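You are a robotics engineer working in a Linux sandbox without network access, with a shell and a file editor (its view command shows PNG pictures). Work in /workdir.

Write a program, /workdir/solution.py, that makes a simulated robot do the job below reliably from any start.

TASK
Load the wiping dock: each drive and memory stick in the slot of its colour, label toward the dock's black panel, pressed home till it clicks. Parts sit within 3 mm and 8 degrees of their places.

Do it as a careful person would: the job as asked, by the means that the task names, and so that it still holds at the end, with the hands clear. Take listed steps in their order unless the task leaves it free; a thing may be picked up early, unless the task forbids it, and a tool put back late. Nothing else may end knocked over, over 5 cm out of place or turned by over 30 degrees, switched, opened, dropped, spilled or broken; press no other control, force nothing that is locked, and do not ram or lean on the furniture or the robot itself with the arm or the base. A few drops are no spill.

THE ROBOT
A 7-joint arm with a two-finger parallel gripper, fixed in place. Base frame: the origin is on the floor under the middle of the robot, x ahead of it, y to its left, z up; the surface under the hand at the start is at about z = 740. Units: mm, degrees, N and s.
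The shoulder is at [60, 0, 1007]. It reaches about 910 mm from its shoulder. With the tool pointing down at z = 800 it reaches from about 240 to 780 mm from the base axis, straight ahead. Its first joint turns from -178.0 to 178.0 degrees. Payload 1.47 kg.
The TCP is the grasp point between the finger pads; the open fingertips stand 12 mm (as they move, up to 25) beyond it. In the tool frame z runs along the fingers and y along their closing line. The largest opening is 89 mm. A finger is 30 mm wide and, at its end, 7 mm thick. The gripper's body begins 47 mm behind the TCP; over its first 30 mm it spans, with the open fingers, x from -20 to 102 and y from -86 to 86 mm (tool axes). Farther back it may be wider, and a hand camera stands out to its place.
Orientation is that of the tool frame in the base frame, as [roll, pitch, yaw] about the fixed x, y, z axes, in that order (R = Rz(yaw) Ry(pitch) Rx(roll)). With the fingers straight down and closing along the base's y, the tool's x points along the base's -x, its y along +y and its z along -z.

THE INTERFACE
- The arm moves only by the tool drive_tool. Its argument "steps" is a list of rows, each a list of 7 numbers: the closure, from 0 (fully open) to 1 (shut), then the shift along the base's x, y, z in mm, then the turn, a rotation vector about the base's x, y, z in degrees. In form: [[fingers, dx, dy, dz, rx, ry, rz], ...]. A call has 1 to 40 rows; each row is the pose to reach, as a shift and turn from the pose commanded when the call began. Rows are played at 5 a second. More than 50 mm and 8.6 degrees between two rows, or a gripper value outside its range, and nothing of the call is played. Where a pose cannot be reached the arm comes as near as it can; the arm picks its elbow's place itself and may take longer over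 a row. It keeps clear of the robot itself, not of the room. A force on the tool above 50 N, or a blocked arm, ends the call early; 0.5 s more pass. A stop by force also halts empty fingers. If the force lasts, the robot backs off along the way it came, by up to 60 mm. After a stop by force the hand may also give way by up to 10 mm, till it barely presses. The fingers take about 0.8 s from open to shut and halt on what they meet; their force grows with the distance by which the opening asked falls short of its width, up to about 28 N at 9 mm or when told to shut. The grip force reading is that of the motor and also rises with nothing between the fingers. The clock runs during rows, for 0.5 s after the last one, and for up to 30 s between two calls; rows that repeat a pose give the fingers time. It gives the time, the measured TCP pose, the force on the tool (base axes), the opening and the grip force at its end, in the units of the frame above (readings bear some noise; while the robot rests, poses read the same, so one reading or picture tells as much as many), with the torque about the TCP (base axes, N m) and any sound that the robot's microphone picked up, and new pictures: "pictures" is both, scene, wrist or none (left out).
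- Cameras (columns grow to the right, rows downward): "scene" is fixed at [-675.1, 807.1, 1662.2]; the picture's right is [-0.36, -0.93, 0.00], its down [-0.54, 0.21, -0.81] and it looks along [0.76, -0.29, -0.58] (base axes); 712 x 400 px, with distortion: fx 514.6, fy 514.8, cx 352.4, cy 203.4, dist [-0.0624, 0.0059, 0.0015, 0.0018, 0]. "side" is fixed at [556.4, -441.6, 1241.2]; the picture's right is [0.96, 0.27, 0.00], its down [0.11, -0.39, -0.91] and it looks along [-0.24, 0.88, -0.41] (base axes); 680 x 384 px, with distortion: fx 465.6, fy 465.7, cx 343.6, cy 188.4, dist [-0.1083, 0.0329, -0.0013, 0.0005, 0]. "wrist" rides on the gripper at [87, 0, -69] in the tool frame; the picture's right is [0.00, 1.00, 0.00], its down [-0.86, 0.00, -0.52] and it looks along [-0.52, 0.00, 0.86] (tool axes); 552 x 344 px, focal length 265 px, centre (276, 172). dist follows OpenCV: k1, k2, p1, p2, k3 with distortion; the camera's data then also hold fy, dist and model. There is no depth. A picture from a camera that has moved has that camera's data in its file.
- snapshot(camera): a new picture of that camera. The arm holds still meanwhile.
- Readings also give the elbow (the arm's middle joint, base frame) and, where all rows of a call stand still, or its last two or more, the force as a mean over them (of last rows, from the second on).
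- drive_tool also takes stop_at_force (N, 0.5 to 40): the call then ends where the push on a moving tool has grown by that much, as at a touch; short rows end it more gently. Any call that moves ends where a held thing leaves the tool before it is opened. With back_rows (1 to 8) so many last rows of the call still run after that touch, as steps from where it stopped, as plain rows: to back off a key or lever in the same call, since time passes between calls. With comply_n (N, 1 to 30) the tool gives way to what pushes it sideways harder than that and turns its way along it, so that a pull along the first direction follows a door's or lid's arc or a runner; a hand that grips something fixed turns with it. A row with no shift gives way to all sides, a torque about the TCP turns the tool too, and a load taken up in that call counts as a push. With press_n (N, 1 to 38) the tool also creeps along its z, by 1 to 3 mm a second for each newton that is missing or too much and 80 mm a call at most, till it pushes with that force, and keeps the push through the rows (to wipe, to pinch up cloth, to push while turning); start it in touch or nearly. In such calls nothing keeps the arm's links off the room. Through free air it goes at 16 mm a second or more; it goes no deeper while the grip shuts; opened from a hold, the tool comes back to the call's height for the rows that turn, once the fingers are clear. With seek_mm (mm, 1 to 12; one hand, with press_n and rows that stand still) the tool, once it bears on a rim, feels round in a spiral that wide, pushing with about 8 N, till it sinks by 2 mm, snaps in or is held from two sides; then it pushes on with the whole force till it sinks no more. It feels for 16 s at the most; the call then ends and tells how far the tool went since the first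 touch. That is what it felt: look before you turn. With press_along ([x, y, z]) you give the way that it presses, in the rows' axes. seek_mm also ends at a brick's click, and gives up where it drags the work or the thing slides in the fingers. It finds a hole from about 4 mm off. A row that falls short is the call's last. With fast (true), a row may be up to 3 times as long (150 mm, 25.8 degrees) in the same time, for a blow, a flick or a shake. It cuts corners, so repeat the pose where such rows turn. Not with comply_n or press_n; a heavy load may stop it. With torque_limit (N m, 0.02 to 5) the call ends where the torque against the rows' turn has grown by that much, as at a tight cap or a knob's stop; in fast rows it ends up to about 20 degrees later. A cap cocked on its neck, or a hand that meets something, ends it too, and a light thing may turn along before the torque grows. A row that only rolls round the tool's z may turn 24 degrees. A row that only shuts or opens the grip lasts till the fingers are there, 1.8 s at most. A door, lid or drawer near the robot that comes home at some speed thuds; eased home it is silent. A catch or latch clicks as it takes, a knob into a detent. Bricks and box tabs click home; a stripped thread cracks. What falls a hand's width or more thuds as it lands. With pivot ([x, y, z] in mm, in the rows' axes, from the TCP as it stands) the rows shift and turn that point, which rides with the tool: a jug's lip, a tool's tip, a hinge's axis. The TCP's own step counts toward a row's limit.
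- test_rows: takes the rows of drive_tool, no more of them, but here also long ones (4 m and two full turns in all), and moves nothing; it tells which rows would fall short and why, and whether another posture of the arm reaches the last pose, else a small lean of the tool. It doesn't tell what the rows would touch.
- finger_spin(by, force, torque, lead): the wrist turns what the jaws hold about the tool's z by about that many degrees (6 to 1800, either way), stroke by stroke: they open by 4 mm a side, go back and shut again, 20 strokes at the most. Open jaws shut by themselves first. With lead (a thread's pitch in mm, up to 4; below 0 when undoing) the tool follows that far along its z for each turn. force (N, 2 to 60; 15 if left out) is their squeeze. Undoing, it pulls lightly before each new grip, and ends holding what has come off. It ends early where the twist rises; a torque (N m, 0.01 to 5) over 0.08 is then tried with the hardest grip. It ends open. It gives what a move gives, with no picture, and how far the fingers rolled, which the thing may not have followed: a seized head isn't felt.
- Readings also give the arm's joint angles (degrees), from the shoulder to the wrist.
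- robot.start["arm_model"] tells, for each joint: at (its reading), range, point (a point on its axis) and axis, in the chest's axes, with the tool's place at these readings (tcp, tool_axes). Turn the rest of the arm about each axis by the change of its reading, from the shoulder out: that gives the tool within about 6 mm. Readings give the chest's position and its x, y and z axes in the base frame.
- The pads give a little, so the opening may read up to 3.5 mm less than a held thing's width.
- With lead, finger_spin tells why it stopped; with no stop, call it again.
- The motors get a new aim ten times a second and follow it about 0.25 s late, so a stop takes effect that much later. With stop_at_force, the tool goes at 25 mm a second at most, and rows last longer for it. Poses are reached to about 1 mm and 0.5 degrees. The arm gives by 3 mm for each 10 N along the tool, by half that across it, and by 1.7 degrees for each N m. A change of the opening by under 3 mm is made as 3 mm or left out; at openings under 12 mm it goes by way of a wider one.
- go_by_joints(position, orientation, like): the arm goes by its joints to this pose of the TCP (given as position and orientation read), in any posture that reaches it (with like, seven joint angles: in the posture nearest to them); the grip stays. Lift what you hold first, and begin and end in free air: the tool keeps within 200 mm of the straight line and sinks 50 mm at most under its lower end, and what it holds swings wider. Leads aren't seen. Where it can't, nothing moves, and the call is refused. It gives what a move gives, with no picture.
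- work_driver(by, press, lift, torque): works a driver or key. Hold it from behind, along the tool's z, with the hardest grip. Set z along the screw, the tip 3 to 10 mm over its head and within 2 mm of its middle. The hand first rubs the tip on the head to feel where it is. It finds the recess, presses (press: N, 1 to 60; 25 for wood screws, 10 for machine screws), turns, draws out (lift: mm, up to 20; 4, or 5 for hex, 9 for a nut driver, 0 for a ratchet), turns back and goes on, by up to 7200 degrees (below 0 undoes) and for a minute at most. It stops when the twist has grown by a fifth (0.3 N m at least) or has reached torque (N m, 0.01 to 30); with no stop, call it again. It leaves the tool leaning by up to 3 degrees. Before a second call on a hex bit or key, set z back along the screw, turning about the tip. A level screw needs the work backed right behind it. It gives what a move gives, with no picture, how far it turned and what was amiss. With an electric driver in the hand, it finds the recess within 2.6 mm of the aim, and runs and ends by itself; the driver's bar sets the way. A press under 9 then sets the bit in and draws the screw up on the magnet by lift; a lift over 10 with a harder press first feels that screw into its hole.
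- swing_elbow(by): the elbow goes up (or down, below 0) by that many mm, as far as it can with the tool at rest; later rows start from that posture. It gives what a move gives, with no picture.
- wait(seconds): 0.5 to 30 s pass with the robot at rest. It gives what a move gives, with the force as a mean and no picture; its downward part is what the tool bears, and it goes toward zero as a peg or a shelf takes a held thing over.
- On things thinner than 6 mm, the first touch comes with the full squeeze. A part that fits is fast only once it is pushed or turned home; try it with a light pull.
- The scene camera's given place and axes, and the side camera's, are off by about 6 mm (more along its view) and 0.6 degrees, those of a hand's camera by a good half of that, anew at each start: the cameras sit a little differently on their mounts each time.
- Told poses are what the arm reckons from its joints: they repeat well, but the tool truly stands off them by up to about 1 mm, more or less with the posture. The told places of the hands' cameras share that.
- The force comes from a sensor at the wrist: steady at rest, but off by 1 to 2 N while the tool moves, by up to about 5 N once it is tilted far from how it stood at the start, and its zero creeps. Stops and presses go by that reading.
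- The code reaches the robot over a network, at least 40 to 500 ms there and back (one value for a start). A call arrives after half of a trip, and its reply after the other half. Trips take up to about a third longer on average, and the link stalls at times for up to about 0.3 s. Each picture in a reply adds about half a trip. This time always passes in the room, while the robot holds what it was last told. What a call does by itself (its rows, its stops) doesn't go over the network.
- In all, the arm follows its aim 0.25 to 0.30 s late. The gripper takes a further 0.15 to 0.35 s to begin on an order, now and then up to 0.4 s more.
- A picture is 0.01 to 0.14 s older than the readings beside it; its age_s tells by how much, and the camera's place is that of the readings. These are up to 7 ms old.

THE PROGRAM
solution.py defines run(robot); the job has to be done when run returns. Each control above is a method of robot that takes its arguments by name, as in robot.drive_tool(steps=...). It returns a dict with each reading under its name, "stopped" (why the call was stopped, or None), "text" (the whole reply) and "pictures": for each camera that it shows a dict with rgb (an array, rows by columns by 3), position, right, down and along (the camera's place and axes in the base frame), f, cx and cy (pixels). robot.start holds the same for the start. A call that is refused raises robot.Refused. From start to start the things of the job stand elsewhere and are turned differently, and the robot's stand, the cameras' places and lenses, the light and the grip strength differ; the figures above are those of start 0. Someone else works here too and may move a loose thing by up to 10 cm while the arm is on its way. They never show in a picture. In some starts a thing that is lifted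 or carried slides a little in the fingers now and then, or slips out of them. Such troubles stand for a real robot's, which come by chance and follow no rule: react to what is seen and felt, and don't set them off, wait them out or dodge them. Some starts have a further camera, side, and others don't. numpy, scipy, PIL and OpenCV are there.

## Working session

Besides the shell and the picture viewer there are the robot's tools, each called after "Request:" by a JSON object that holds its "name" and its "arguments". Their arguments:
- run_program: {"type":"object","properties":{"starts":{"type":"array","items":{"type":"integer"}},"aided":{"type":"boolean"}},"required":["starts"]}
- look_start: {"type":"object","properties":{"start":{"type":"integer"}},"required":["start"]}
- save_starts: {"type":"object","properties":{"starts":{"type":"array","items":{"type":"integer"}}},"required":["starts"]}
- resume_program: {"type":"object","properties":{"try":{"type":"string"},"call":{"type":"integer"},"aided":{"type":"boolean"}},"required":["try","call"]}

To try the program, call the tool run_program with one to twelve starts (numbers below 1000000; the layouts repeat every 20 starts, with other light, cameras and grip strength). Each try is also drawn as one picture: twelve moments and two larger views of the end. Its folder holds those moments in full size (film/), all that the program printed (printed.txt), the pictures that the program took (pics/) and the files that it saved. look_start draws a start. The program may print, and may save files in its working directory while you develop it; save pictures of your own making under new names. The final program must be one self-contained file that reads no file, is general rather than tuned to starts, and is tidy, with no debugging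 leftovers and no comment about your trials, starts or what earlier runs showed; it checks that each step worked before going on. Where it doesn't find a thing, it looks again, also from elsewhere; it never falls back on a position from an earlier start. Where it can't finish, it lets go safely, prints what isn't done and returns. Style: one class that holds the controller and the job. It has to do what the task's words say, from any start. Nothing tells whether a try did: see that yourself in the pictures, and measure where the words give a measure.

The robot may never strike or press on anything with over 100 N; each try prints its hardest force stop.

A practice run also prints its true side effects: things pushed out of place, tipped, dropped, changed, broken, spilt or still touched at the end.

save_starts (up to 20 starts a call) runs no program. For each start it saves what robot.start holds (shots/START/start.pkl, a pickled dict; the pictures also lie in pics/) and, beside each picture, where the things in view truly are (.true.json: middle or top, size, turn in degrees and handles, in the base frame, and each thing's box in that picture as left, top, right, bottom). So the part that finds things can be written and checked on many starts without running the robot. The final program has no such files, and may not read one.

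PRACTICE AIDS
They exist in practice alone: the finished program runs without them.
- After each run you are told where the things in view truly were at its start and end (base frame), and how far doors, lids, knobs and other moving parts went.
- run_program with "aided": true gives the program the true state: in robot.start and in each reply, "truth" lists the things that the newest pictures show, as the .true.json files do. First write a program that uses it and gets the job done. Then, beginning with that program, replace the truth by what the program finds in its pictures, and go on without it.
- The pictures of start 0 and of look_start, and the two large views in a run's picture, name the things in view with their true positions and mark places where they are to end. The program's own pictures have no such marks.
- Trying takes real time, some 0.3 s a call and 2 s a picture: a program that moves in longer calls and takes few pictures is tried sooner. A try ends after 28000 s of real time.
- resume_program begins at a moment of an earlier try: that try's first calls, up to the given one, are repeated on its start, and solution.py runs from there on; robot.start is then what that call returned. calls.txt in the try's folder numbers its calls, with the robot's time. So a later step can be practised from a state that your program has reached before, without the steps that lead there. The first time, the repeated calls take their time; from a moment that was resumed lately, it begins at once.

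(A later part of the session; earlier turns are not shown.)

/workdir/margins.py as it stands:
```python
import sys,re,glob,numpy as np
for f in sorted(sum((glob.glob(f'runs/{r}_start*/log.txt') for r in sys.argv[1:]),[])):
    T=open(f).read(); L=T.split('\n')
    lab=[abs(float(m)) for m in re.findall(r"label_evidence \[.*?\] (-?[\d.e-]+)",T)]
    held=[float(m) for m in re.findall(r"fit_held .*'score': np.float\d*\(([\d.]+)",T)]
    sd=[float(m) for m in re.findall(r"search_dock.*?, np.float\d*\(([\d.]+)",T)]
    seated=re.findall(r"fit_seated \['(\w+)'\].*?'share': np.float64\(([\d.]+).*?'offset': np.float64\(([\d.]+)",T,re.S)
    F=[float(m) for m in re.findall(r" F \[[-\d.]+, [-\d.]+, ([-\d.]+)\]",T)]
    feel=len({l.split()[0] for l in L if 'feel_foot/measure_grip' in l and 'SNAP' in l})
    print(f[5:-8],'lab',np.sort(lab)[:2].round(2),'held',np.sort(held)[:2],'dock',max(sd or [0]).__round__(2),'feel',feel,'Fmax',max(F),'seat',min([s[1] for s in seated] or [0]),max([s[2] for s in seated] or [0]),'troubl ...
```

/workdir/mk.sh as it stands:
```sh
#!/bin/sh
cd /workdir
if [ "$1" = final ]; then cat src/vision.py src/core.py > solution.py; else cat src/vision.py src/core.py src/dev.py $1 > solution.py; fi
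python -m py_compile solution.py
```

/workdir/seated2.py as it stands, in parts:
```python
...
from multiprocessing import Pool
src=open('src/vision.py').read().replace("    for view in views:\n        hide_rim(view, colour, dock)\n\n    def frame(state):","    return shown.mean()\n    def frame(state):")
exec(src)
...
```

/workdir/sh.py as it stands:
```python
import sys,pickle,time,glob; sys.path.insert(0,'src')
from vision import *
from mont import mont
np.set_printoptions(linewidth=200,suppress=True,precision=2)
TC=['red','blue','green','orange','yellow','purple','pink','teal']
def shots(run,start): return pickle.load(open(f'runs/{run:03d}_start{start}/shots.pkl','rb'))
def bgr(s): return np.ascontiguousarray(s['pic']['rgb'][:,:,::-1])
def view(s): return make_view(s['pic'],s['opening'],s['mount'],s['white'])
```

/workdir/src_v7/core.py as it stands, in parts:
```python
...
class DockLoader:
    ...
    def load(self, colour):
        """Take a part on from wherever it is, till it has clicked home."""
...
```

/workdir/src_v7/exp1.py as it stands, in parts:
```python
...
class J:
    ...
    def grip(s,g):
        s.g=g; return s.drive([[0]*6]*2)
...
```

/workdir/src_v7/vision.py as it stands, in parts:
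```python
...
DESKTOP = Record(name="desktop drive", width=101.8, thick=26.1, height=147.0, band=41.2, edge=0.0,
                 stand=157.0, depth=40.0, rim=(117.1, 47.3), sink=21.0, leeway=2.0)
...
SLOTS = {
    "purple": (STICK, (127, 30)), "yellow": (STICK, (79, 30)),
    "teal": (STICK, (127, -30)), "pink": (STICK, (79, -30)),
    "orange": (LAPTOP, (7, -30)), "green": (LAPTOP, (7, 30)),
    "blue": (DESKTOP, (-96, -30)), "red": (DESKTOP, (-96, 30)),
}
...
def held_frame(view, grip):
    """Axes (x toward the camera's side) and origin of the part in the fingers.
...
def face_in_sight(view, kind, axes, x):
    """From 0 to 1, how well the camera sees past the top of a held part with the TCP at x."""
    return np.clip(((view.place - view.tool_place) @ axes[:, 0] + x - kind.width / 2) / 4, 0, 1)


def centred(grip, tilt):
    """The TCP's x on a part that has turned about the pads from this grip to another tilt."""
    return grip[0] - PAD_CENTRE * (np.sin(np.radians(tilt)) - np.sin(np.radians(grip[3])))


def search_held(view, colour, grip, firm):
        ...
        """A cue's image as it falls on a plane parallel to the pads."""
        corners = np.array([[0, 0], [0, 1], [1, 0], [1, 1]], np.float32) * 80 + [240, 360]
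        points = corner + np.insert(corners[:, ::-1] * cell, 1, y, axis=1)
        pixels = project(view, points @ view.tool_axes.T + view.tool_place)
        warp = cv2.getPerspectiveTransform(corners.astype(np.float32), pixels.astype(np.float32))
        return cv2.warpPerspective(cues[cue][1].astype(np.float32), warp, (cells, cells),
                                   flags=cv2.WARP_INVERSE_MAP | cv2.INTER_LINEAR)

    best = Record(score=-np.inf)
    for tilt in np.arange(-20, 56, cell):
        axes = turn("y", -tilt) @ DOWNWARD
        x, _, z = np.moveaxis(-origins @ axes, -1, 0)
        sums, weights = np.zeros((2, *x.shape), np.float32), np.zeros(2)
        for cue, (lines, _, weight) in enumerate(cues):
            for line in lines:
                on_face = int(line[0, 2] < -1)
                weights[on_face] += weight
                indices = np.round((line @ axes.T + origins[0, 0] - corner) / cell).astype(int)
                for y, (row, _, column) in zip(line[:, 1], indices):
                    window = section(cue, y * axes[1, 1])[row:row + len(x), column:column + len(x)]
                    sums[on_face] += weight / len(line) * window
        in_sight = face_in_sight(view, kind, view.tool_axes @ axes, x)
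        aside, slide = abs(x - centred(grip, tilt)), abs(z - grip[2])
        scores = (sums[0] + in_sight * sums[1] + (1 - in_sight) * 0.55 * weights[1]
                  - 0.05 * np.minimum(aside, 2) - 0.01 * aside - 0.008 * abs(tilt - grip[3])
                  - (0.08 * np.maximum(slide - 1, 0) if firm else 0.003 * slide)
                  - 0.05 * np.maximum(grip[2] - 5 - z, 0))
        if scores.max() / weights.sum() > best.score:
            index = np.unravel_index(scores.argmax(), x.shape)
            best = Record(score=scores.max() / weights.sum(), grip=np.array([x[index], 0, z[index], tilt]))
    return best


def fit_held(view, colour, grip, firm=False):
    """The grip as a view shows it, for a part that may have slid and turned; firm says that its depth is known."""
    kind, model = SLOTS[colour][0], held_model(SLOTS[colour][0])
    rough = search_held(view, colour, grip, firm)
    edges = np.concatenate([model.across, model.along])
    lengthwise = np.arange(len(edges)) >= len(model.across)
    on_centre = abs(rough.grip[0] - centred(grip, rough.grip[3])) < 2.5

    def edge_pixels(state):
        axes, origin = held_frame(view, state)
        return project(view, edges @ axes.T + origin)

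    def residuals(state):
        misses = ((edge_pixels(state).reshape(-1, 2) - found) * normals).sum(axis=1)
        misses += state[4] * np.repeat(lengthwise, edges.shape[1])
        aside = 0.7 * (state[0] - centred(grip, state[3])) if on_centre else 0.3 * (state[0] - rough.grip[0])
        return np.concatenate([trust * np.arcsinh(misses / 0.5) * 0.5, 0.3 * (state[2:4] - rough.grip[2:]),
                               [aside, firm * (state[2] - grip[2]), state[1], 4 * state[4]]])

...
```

View /workdir/pics/a.png

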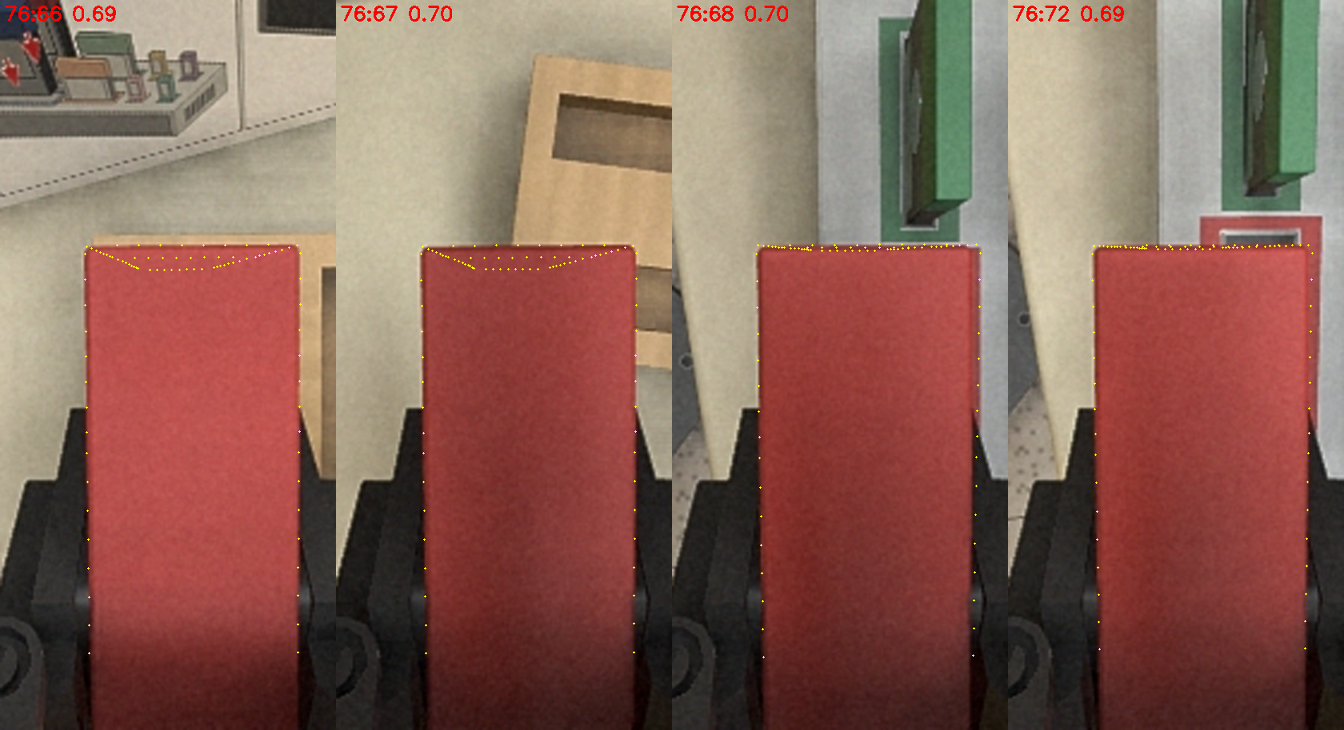

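```bash
cd /workdir && cat > heldset.py <<'E'
from sh import *
exec(open('src/core.py').read())
D=[]
for f in sorted(sum((glob.glob(f'runs/{r}_start*/shots.pkl') for r in ('020','021','022','024','026')),[])):
    for i,s in enumerate(pickle.load(open(f,'rb'))):
        h=s['held']
        if not h or not s['truth'] or SLOTS[h['colour']][0] is not DESKTOP or 'measure_grip' not in s['tag']: continue
        T=[t for t in s['truth'] if t['name']==DESKTOP.name and np.hypot(*(np.array(t['centre'][:2])-s['pose'][:2]))<22]
        if T: D.append(dict(s,truth=T[0],name=f'{f[5:8]}:{f[14:-10]}:{i}'))
pickle.dump(D,open('desk.pkl','wb')); print(len(D))
E
cat > desk.py <<'E'
from sh import *
exec(open('src/core.py').read())
from multiprocessing import Pool
D=pickle.load(open('desk.pkl','rb'))
def one(s):
    v=view(s); h=s['held']; f=fit_held(v,h['colour'],h['taken'],'feel_foot' in s['tag']); ax,o=held_frame(v,f.grip)
    e=(o-ax[:,2]*73.5-s['truth']['centre'])@ax; tilt=np.degrees(np.arccos(ax[2,2]))
    return s['name'],s['tag'].split('/')[-2],h['colour'],h['taken'].round(1),f.grip.round(1),e.round(1),round(tilt,1),s['truth']['tilt']
if __name__=='__main__':
    D=[s for s in D if s['held']['taken'][3]>=float(sys.argv[1])]
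    R=Pool(2).map(one,D)
    for lo,hi in((0,15),(15,21),(21,25),(25,40)):
        A=np.array([[abs(r[5][0]),abs(r[5][2]),abs(r[6]-r[7])] for r in R if lo<=r[3][3]<hi])
        if len(A): print(lo,hi,len(A),'mean',A.mean(0).round(2),'max',A.max(0))
    for r in R:
        if abs(r[5][0])>1.9 or abs(r[6]-r[7])>1.6 or abs(r[5][2])>2.5: print(*r)
E
OMP_NUM_THREADS=1 python heldset.py && time OMP_NUM_THREADS=1 python desk.py 0
```

```text
287
0 15 223 mean [0.62 0.97 0.35] max [1.9 6.6 1. ]
15 21 18 mean [0.51 1.88 0.36] max [1.3 6.8 1.1]
21 25 20 mean [1.98 2.02 1.36] max [6.2 6.7 4.2]
25 40 26 mean [1.28 0.78 1.15] max [5.  4.1 2.9]
020:43:73 insert blue [  0.   0. -21.  24.] [ -0.5   0.2 -26.7  24.3] [-0.4  0.3  6.7] 1.0 1
020:43:74 feel_foot blue [ -0.5   0.  -21.   24.3] [ -2.4   0.3 -23.6  19.9] [ 5.1 -0.4  3.4] 4.2 0
020:43:75 insert blue [ -2.4   0.3 -23.6  19.9] [ -1.    0.2 -26.2  23.1] [1.2 0.  5.4] 3.2 4
020:43:76 feel_foot blue [ -1.    0.  -20.5  23.1] [ -2.7   0.3 -23.2  19.4] [ 6.2 -0.3  2.9] 3.9 1
020:43:77 insert blue [ -2.7   0.3 -23.2  19.4] [ -1.    0.4 -27.6  23.2] [ 0.5 -0.4  6.8] 3.5 4
020:45:64 lift red [  0.   0. -21.  14.] [ -0.3  -0.2 -23.8  14.2] [ 0.7 -0.9  4.2] 0.3 0
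020:45:65 carry red [  0.   0. -21.  14.] [ -0.2  -0.3 -24.1  14.1] [0.9 1.2 5.1] 0.2 0
020:45:66 insert red [  0.   0. -21.  14.] [ -0.6   0.2 -26.   14.2] [1.9 0.4 6.6] 0.3 0
021:51:66 lift red [  0.   0. -21.  22.] [ -0.2  -0.4 -21.4  22.7] [-2.2  0.8  1.1] 0.6 1
021:52:60 insert blue [  0.   0. -21.  14.] [ -1.3   0.1 -25.5  14.3] [-0.3 -0.4  4.8] 0.4 0
021:57:61 insert blue [  0.   0. -21.  14.] [  0.2  -0.3 -24.1  14.2] [ 1.3 -0.1  2.6] 0.1 0
021:57:63 insert blue [  0.5  -0.7 -22.1  14.2] [  0.1  -0.2 -24.4  14.4] [1.  0.4 3.2] 0.1 0
021:57:69 lift red [  0.   0. -21.  14.] [ -0.5  -0.1 -25.1  14.1] [1.  0.7 4.2] 0.1 0
021:57:70 carry red [  0.   0. -21.  14.] [ -0.4  -0.2 -24.8  14.1] [-0.3  0.9  3.2] 0.1 1
021:57:71 insert red [  0.   0. -21.  14.] [ -0.5   0.  -25.5  14.1] [-0.3 -0.3  5. ] 0.1 1
021:59:65 lift red [  0.   0. -21.  16.] [  0.1   0.  -25.   15.9] [ 0.4 -0.5  4.2] 0.4 1
022:51:68 insert red [  0.   0. -21.  20.] [ -1.2  -0.1 -22.2  21.4] [-1.1  0.2  2.7] 0.4 1
024:98:68 insert red [  0.   0. -21.  20.] [ -0.5  -0.2 -24.1  20.1] [-0.2  0.7  3.4] 0.2 0
026:63:61 carry red [  0.    0.  -16.5  32. ] [  0.7   0.5 -13.4  28.3] [ 2.6 -0.1 -0.3] 3.9 1
026:63:67 feel_foot red [  0.8   0.  -12.8  29.4] [  0.7   0.4 -12.8  28.7] [ 2.2  0.2 -0.9] 0.7 2
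026:63:68 insert red [  0.7   0.4 -12.8  28.7] [  0.9   0.4 -13.4  29.6] [0.7 0.1 0. ] 1.2 3
026:63:69 feel_foot red [  0.9   0.  -13.1  29.6] [  0.7   0.5 -13.1  29.1] [ 1.1 -0.4 -0.5] 0.3 2
026:71:57 lift blue [  0.   0. -21.  14.] [ -1.5   0.2 -22.   13.7] [1.8 0.4 2.8] 0.4 0
026:71:58 carry blue [  0.   0. -21.  14.] [ -1.2   0.1 -22.4  13.8] [ 0.5 -1.3  2.8] 0.4 1
026:71:64 lift red [  0.   0. -21.  22.] [ -1.4   0.1 -24.   21.6] [1.9 0.8 4.1] 0.4 0
026:71:65 carry red [  0.   0. -21.  22.] [ -1.4   0.  -24.   21.9] [-0.6  0.5  3.1] 0.1 0
026:71:66 insert red [  0.   0. -21.  22.] [ -1.4   0.1 -23.6  21.8] [-0.4  1.   3. ] 0.2 0
026:76:68 insert red [  0.    0.  -18.9  28. ] [ -1.    0.4 -19.5  25.4] [ 2.4 -0.6  1.7] 2.7 0
026:76:69 insert red [  0.    0.  -18.9  28. ] [ -0.3   0.6 -22.6  27.2] [ 0.5 -0.3  4.1] 1.8 3
026:76:71 insert red [ -0.7   0.1 -17.9  26.8] [ -1.4   0.4 -19.1  24.5] [ 4.1 -0.7  0.8] 2.5 1
026:76:72 feel_foot red [ -1.4   0.  -15.   24.5] [ -1.1   0.1 -16.5  25. ] [ 3.2  0.1 -1.6] 1.0 4
026:76:73 insert red [ -1.1   0.1 -16.5  25. ] [ -1.6   0.2 -18.4  23.7] [ 5.  -0.2  0.1] 1.6 3
026:76:74 feel_foot red [ -1.6   0.  -14.9  23.7] [ -1.2   0.  -16.3  24.7] [ 3.3 -0.3 -1.3] 0.9 4
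026:76:75 insert red [ -1.2   0.  -16.3  24.7] [ -1.4   0.2 -17.5  24.5] [ 4.3 -0.7 -0.9] 0.2 4
026:76:76 feel_foot red [ -1.4   0.  -15.2  24.5] [ -1.1   0.  -16.3  25.2] [ 3.3 -0.1 -1.4] 0.7 4
026:76:77 insert red [ -1.1   0.  -16.3  25.2] [ -1.2   0.1 -17.3  24.7] [ 4.  -0.4 -1. ] 0.5 3
026:76:78 feel_foot red [ -1.2   0.  -15.4  24.7] [ -1.    0.  -16.6  25.7] [ 2.7 -0.9 -1.7] 1.1 3
026:77:65 lift red [  0.   0. -21.  14.] [ -0.3   0.1 -25.7  14.6] [-0.2  0.7  4.9] 0.5 0
026:77:66 carry red [  0.   0. -21.  14.] [ -0.1  -0.1 -24.7  14.4] [-0.3  0.5  4.4] 0.8 1
026:77:67 insert red [  0.   0. -21.  14.] [  0.3   0.1 -19.7  13.6] [-0.1  0.2  4. ] 0.7 1
real	5m49.063s
user	10m31.927s
sys	0m49.096s
```

```bash
cd /workdir && python - <<'E'
def rep(p,a,b):
    s=open(p).read(); assert s.count(a)==1,(s.count(a),a); open(p,'w').write(s.replace(a,b))
p='src/vision.py'
rep(p,'''def centred(grip, tilt):''','''def face_hidden(view, kind, grip):
    """From 0 to 1, how far a held part's top hides its face in this grip, so that a small turn cannot be seen."""
    return 1 - face_in_sight(view, kind, held_frame(view, grip)[0], grip[0])


def centred(grip, tilt):''')
rep(p,'''    best = Record(score=-np.inf)
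''','''    best, hidden = Record(score=-np.inf), face_hidden(view, kind, grip)
''')
rep(p,'''        aside, slide = abs(x - centred(grip, tilt)), abs(z - grip[2])
''','''        aside, slide, turned = abs(x - centred(grip, tilt)), abs(z - grip[2]), abs(tilt - grip[3])
''')
rep(p,'''0.01 * aside - 0.008 * abs(tilt - grip[3])
''','''0.01 * aside - 0.008 * turned - 0.3 * hidden * min(turned, 3)
''')
rep(p,'''    on_centre = abs(rough.grip[0] - centred(grip, rough.grip[3])) < 2.5
''','''    on_centre = abs(rough.grip[0] - centred(grip, rough.grip[3])) < 2.5
    firmness = np.array([0.3, 0.3 + 6 * face_hidden(view, kind, grip)])
''')
rep(p,'''0.5, 0.3 * (state[2:4] - rough.grip[2:]),''','''0.5, firmness * (state[2:4] - rough.grip[2:]),''')
rep('desk.py','''    D=[s for s in D if s['held']['taken'][3]>=float(sys.argv[1])]
''','''    first={}
    for s in D:
        k=(s['name'].rsplit(':',1)[0],s['held']['colour'])
        if 'lift' in s['tag'] or k not in first: first[k]=s['held']['taken']
        if s['held']['taken'][3]>19: s['held']['taken']=first[k]; s['tag']=s['tag'].replace('feel_foot','felt')
    D=[s for s in D if s['held']['taken'][3]>=float(sys.argv[1])]
''')
rep('desk.py',' or abs(r[5][2])>2.5','')
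E
time OMP_NUM_THREADS=1 python desk.py 21
```

```text
21 25 17 mean [0.55 3.42 0.28] max [1.9 7.1 0.9]
25 40 31 mean [0.98 1.2  0.4 ] max [3.3 5.2 1. ]
026:63:61 carry red [  0.    0.  -16.5  32. ] [  1.4   0.5 -15.1  32.2] [-2.3 -0.1  1.5] 0.2 1
026:63:62 insert red [  0.    0.  -16.5  32. ] [  1.3   0.4 -14.4  31.7] [-2.3  0.1  1. ] 3.4 3
026:63:63 felt red [  0.    0.  -16.5  32. ] [  1.3   0.4 -14.5  31.7] [-2.  -0.2  1.1] 2.3 2
026:63:69 felt red [  0.    0.  -16.5  32. ] [  1.3   0.4 -14.5  31.7] [-2.  -0.4  0.9] 2.3 2
026:63:71 felt red [  0.    0.  -16.5  32. ] [  1.9  -0.1 -19.2  32.2] [-3.3 -0.1  5.2] 2.0 1
real	0m57.594s
user	1m44.013s
sys	0m8.056s
```

```bash
cd /workdir && ./mk.sh
```

```text
(no output)
```

Request:
{"name": "run_program", "arguments": {"starts": [63,76,43,83,96], "aided": true}}

```text
start 63: the program ran to its end; ended at 888 s after 497 calls; force stops 0; side effects: none; picture: runs/027_start63/film.png
truly, at the start (base frame, mm): wiping dock middle [401.0, 500.0, 771.0], turned -30.0 degrees; desktop drive middle [162.0, 795.0, 823.0], turned 61.0 degrees; desktop drive middle [223.0, 760.0, 823.0], turned -119.0 degrees; laptop drive middle [592.0, 332.0, 800.0], turned -147.0 degrees; laptop drive middle [625.0, 282.0, 800.0], turned 33.0 degrees; memory stick middle [557.0, 220.0, 786.0], turned -147.0 degrees; memory stick middle [508.0, 295.0, 786.0], turned 33.0 degrees; memory stick middle [582.0, 182.0, 786.0], turned 33.0 degrees; memory stick middle [533.0, 258.0, 786.0], turned -147.0 degrees; stick holder middle [594.0, 274.0, 755.0], turned -57.0 degrees; mailer leaflet middle [721.0, 523.0, 873.0], turned 135.0 degrees
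truly, at the end (base frame, mm): wiping dock middle [401.0, 500.0, 771.0], turned -30.0 degrees; desktop drive middle [334.0, 574.0, 836.0], turned -30.0 degrees; desktop drive middle [304.0, 522.0, 836.0], turned -30.0 degrees; laptop drive middle [423.0, 522.0, 824.0], turned -30.0 degrees; laptop drive middle [393.0, 470.0, 824.0], turned -30.0 degrees; memory stick middle [485.0, 486.0, 818.0], turned -30.0 degrees; memory stick middle [527.0, 462.0, 818.0], turned -30.0 degrees; memory stick middle [455.0, 434.0, 818.0], turned -30.0 degrees; memory stick middle [497.0, 410.0, 818.0], turned -30.0 degrees; mailer leaflet middle [721.0, 523.0, 873.0], turned 135.0 degrees; stick holder middle [594.0, 274.0, 755.0], turned -57.0 degrees; dock leaflet middle [411.0, 835.0, 873.0], turned -45.0 degrees
truly, parts that move: mailer tuck flap turns from 90 (shut) to 0 (open) degrees: -0 at the start, -0 to -0 on the way, -0 at the end; mailer left lid wing turns from 90 (shut) to 0 (open) degrees: 0 at the start, 0 to 0 on the way, 0 at the end; mailer lid turns from 90 (shut) to 0 (open) degrees: -0 at the start, -0 to -0 on the way, -0 at the end
All eight parts clicked home.
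t 887.8 calls 497

start 76: the program ran to its end; ended at 916 s after 481 calls; force stops 0; side effects: none; picture: runs/027_start76/film.png
truly, at the start (base frame, mm): wiping dock middle [290.0, 467.0, 771.0], turned 127.0 degrees; desktop drive middle [96.0, 740.0, 823.0], turned 30.0 degrees; desktop drive middle [131.0, 680.0, 823.0], turned -150.0 degrees; laptop drive middle [516.0, 295.0, 800.0], turned -145.0 degrees; laptop drive middle [551.0, 246.0, 800.0], turned 35.0 degrees; memory stick middle [486.0, 182.0, 786.0], turned -145.0 degrees; memory stick middle [434.0, 255.0, 786.0], turned 35.0 degrees; memory stick middle [512.0, 145.0, 786.0], turned 35.0 degrees; memory stick middle [460.0, 218.0, 786.0], turned -145.0 degrees; stick holder middle [520.0, 237.0, 755.0], turned -55.0 degrees; mailer leaflet middle [650.0, 452.0, 873.0], turned 135.0 degrees
truly, at the end (base frame, mm): wiping dock middle [290.0, 467.0, 771.0], turned 127.0 degrees; desktop drive middle [323.0, 373.0, 836.0], turned 127.0 degrees; desktop drive middle [371.0, 409.0, 836.0], turned 127.0 degrees; laptop drive middle [261.0, 455.0, 824.0], turned 127.0 degrees; laptop drive middle [309.0, 491.0, 824.0], turned 127.0 degrees; memory stick middle [218.0, 511.0, 818.0], turned 127.0 degrees; memory stick middle [188.0, 550.0, 818.0], turned 127.0 degrees; memory stick middle [265.0, 548.0, 818.0], turned 127.0 degrees; memory stick middle [236.0, 586.0, 818.0], turned 127.0 degrees; drive holder middle [114.0, 709.0, 755.0], turned -60.0 degrees; dock leaflet middle [340.0, 764.0, 873.0], turned -45.0 degrees
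truly, parts that move: mailer tuck flap turns from 90 (shut) to 0 (open) degrees: -0 at the start, -0 to -0 on the way, -0 at the end
All eight parts clicked home.
t 916.2 calls 481

start 43: the program ran to its end; ended at 816 s after 503 calls; force stops 0; side effects: none; picture: runs/027_start43/film.png
truly, at the start (base frame, mm): wiping dock middle [401.0, 500.0, 771.0], turned -30.0 degrees; desktop drive middle [162.0, 795.0, 823.0], turned 61.0 degrees; desktop drive middle [223.0, 760.0, 823.0], turned -119.0 degrees; laptop drive middle [592.0, 332.0, 800.0], turned -147.0 degrees; laptop drive middle [625.0, 282.0, 800.0], turned 33.0 degrees; memory stick middle [557.0, 220.0, 786.0], turned -147.0 degrees; memory stick middle [508.0, 295.0, 786.0], turned 33.0 degrees; memory stick middle [582.0, 182.0, 786.0], turned 33.0 degrees; memory stick middle [533.0, 258.0, 786.0], turned -147.0 degrees; stick holder middle [594.0, 274.0, 755.0], turned -57.0 degrees
truly, at the end (base frame, mm): wiping dock middle [401.0, 500.0, 771.0], turned -30.0 degrees; desktop drive middle [334.0, 574.0, 836.0], turned -30.0 degrees; desktop drive middle [304.0, 522.0, 836.0], turned -30.0 degrees; laptop drive middle [423.0, 522.0, 824.0], turned -30.0 degrees; laptop drive middle [393.0, 470.0, 824.0], turned -30.0 degrees; memory stick middle [486.0, 486.0, 818.0], turned -30.0 degrees; memory stick middle [526.0, 462.0, 818.0], turned -30.0 degrees; memory stick middle [455.0, 434.0, 818.0], turned -30.0 degrees; memory stick middle [497.0, 410.0, 818.0], turned -30.0 degrees; mailer leaflet middle [721.0, 523.0, 873.0], turned 135.0 degrees; stick holder middle [594.0, 274.0, 755.0], turned -57.0 degrees; dock leaflet middle [411.0, 835.0,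 873.0], turned -45.0 degrees
truly, parts that move: mailer tuck flap turns from 90 (shut) to 0 (open) degrees: -0 at the start, -0 to -0 on the way, -0 at the end
All eight parts clicked home.
t 815.6 calls 503

start 83: the program ran to its end; ended at 922 s after 567 calls; force stops 0; side effects: none; picture: runs/027_start83/film.png
truly, at the start (base frame, mm): wiping dock middle [401.0, 500.0, 771.0], turned -30.0 degrees; desktop drive middle [162.0, 795.0, 823.0], turned 61.0 degrees; desktop drive middle [223.0, 760.0, 823.0], turned -119.0 degrees; laptop drive middle [592.0, 332.0, 800.0], turned -147.0 degrees; laptop drive middle [625.0, 282.0, 800.0], turned 33.0 degrees; memory stick middle [557.0, 220.0, 786.0], turned -147.0 degrees; memory stick middle [508.0, 295.0, 786.0], turned 33.0 degrees; memory stick middle [582.0, 182.0, 786.0], turned 33.0 degrees; memory stick middle [533.0, 258.0, 786.0], turned -147.0 degrees
truly, at the end (base frame, mm): wiping dock middle [401.0, 500.0, 771.0], turned -30.0 degrees; desktop drive middle [334.0, 574.0, 836.0], turned -30.0 degrees; desktop drive middle [304.0, 522.0, 836.0], turned -30.0 degrees; laptop drive middle [423.0, 522.0, 824.0], turned -30.0 degrees; laptop drive middle [393.0, 470.0, 824.0], turned -30.0 degrees; memory stick middle [485.0, 486.0, 818.0], turned -30.0 degrees; memory stick middle [527.0, 462.0, 818.0], turned -31.0 degrees; memory stick middle [455.0, 434.0, 818.0], turned -31.0 degrees; memory stick middle [497.0, 410.0, 818.0], turned -30.0 degrees; mailer leaflet middle [721.0, 523.0, 873.0], turned 135.0 degrees; stick holder middle [594.0, 274.0, 755.0], turned -57.0 degrees; dock leaflet middle [411.0, 835.0, 873.0], turned -45.0 degrees
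truly, parts that move: mailer tuck flap turns from 90 (shut) to 0 (open) degrees: -0 at the start, -0 to -0 on the way, -0 at the end; mailer left lid wing turns from 90 (shut) to 0 (open) degrees: 0 at the start, 0 to 0 on the way, 0 at the end; mailer lid turns from 90 (shut) to 0 (open) degrees: -0 at the start, -0 to -0 on the way, -0 at the end
green: it did not come out of its holder
red: it slipped out of the fingers
All eight parts clicked home.
t 921.8 calls 567

start 96: the program ran to its end; ended at 859 s after 479 calls; force stops 0; side effects: none; picture: runs/027_start96/film.png
truly, at the start (base frame, mm): wiping dock middle [290.0, 467.0, 771.0], turned 127.0 degrees; desktop drive middle [96.0, 740.0, 823.0], turned 30.0 degrees; desktop drive middle [131.0, 680.0, 823.0], turned -150.0 degrees; laptop drive middle [516.0, 295.0, 800.0], turned -145.0 degrees; laptop drive middle [551.0, 246.0, 800.0], turned 35.0 degrees; memory stick middle [486.0, 182.0, 786.0], turned -145.0 degrees; memory stick middle [434.0, 255.0, 786.0], turned 35.0 degrees; memory stick middle [512.0, 145.0, 786.0], turned 35.0 degrees; memory stick middle [460.0, 218.0, 786.0], turned -145.0 degrees; stick holder middle [520.0, 237.0, 755.0], turned -55.0 degrees; mailer leaflet middle [650.0, 452.0, 873.0], turned 135.0 degrees
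truly, at the end (base frame, mm): wiping dock middle [290.0, 467.0, 771.0], turned 127.0 degrees; desktop drive middle [324.0, 373.0, 836.0], turned 127.0 degrees; desktop drive middle [371.0, 410.0, 836.0], turned 127.0 degrees; laptop drive middle [261.0, 455.0, 824.0], turned 127.0 degrees; laptop drive middle [309.0, 492.0, 824.0], turned 127.0 degrees; memory stick middle [218.0, 512.0, 818.0], turned 127.0 degrees; memory stick middle [188.0, 551.0, 818.0], turned 128.0 degrees; memory stick middle [265.0, 549.0, 818.0], turned 128.0 degrees; memory stick middle [236.0, 587.0, 818.0], turned 127.0 degrees; drive holder middle [113.0, 710.0, 755.0], turned -60.0 degrees; dock leaflet middle [340.0, 764.0, 873.0], turned -45.0 degrees
truly, parts that move: mailer tuck flap turns from 90 (shut) to 0 (open) degrees: -0 at the start, -0 to -0 on the way, -0 at the end
All eight parts clicked home.
t 858.5 calls 479
```

```bash
cd /workdir; OMP_NUM_THREADS=1 python story.py 027 83; grep -B4 "TROUBLE" runs/027_start83/log.txt | sed 's#work/load_all/_load2/##; s/np.float64//g; s/array//g' | cut -c1-200; cat > att.py <<'E'
import sys,glob
for f in sorted(sum((glob.glob(f'runs/{r}_start*/log.txt') for r in sys.argv[1:]),[])):
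    o=[]
    for seg in open(f).read().split('===== ')[1:]:
        n=sum(1 for l in seg.split('\n') if 'SNAP' in l and 'insert/measure_grip' in l)
        if n>1: o.append(f'{seg.split()[0]}:{n}')
    print(f[5:-8],*o,end=' | ')
E
python att.py 026 027; OMP_NUM_THREADS=1 python margins.py 027 | cut -c1-100
```

```text
    #244 lift/put_down/let_go [590 333 858] [33 14 0] F[0 -1 0]
  !! green it did not come out of its holder @#246 put_down/let_go/rise [590 332 1085] [33 14 0] F[0 0 0]
  look green [591 333 800 0 -147] shot44
  look red [169 621 813 0 -29] shot75
    #447 take_upright/grasp/take [168 622 863] [-29 12 0] F[0 0 0] op 26.0
243 397.5 lift/put_down/ease_off 1 [591.1, 333.1, 858.0] [179.8, -14.1, 32.9] F [1.3, 0.2, 1.3] T [0.01, -0.05, 0.03] op 9.6 27.9 J [35, -4, 3, -3]  
244 399.1 lift/put_down/let_go/set_opening 3 [590.5, 332.9, 857.6] [179.8, -14.1, 32.9] F [0.2, -0.6, -0.3] T [0.09, 0.0, 0.03] op 19.6 0.0 J [35, -4, 3, -3]  
245 402.4 lift/put_down/let_go/move 12 [591.4, 332.8, 918.1] [179.8, -14.2, 32.9] F [0.3, -0.5, -0.3] T [0.07, 0.0, 0.02] op 19.6 0.1 J [35, -4, 2, -2]  
246 404.4 lift/put_down/let_go/rise/move 7 [590.1, 332.4, 1084.6] [179.8, -14.2, 32.9] F [0.3, -0.5, -0.1] T [0.07, 0.01, 0.02] op 19.6 0.1 J [34, -3, 1, -1]  
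TROUBLE green it did not come out of its holder
--
415 672.0 carry/go_low/move 20 [153.6, 780.4, 1030.7] [180.0, -32.0, 60.1] F [0.5, -0.3, -4.6] T [0.02, 0.03, 0.06] op 26.0 27.7 J [80, 15, -30, 37]  
416 677.2 carry/go_low/move 20 [164.4, 691.6, 1051.5] [-179.9, -32.1, 14.0] F [0.6, -0.3, -4.9] T [0.03, 0.03, 0.04] op 26.0 28.5 J [91, 2, -33, 80]  
417 682.5 carry/go_low/move 20 [164.7, 651.8, 959.3] [179.8, -32.2, -1.2] F [0.8, -0.5, -4.9] T [0.04, 0.05, 0.03] op 26.0 27.9 J [92, -1, -33, 101]  
418 686.4 carry/go_low/move 20 [175.6, 615.8, 956.4] [-179.8, -32.2, -30.1] F [0.6, -0.2, -0.3] T [0.0, 0.03, -0.01] op 0.0 20.9 J [92, -4, -25, 119] stopped in row 15: the held thing left the tool; t
TROUBLE red it slipped out of the fingers
026_start63 red:5 | 026_start66 | 026_start67 | 026_start68 | 026_start69 teal:2 | 026_start70 | 026_start71 | 026_start74 | 026_start75 | 026_start76 red:6 | 026_start77 | 026_start79 | 027_start43 | 027_start63 | 027_start76 | 027_start83 | 027_start96 | 027_start43 lab [0.76 1.11] held [0.62 0.62] dock 0 feel 2 Fmax 26.1 seat 0 0 trouble 0 press False
027_start63 lab [0.68 1.19] held [0.69 0.69] dock 0 feel 1 Fmax 25.5 seat 0 0 trouble 0 press False
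027_start76 lab [0.54 0.67] held [0.69 0.69] dock 0 feel 1 Fmax 25.1 seat 0 0 trouble 0 press False
027_start83 lab [0.76 1.15] held [0.69 0.73] dock 0 feel 1 Fmax 24.8 seat 0 0 trouble 2 press False
027_start96 lab [0.55 0.74] held [0.66 0.66] dock 0 feel 1 Fmax 24.9 seat 0 0 trouble 0 press False
```

```bash
cd /workdir && rm -rf src_v8 && cp -r src src_v8 && ./mk.sh final && awk 'length>120' solution.py | wc -l && grep -nE "truth|open\(|pickle|_log|DEV|TODO|start [0-9]|trial" solution.py; grep -n "print(" solution.py; wc -l solution.py; md5sum solution.py; cp solution.py final_a.py
```

```text
0
1834:                    print(f"{colour}: {trouble}")
1858:            print(f"Stopping: {trouble}")
1861:        print("Not done: " + ", ".join(missing) if missing else "All eight parts clicked home.")
1865 solution.py
705404184a7ad1373bef6a2a45ca7bcb  solution.py
```

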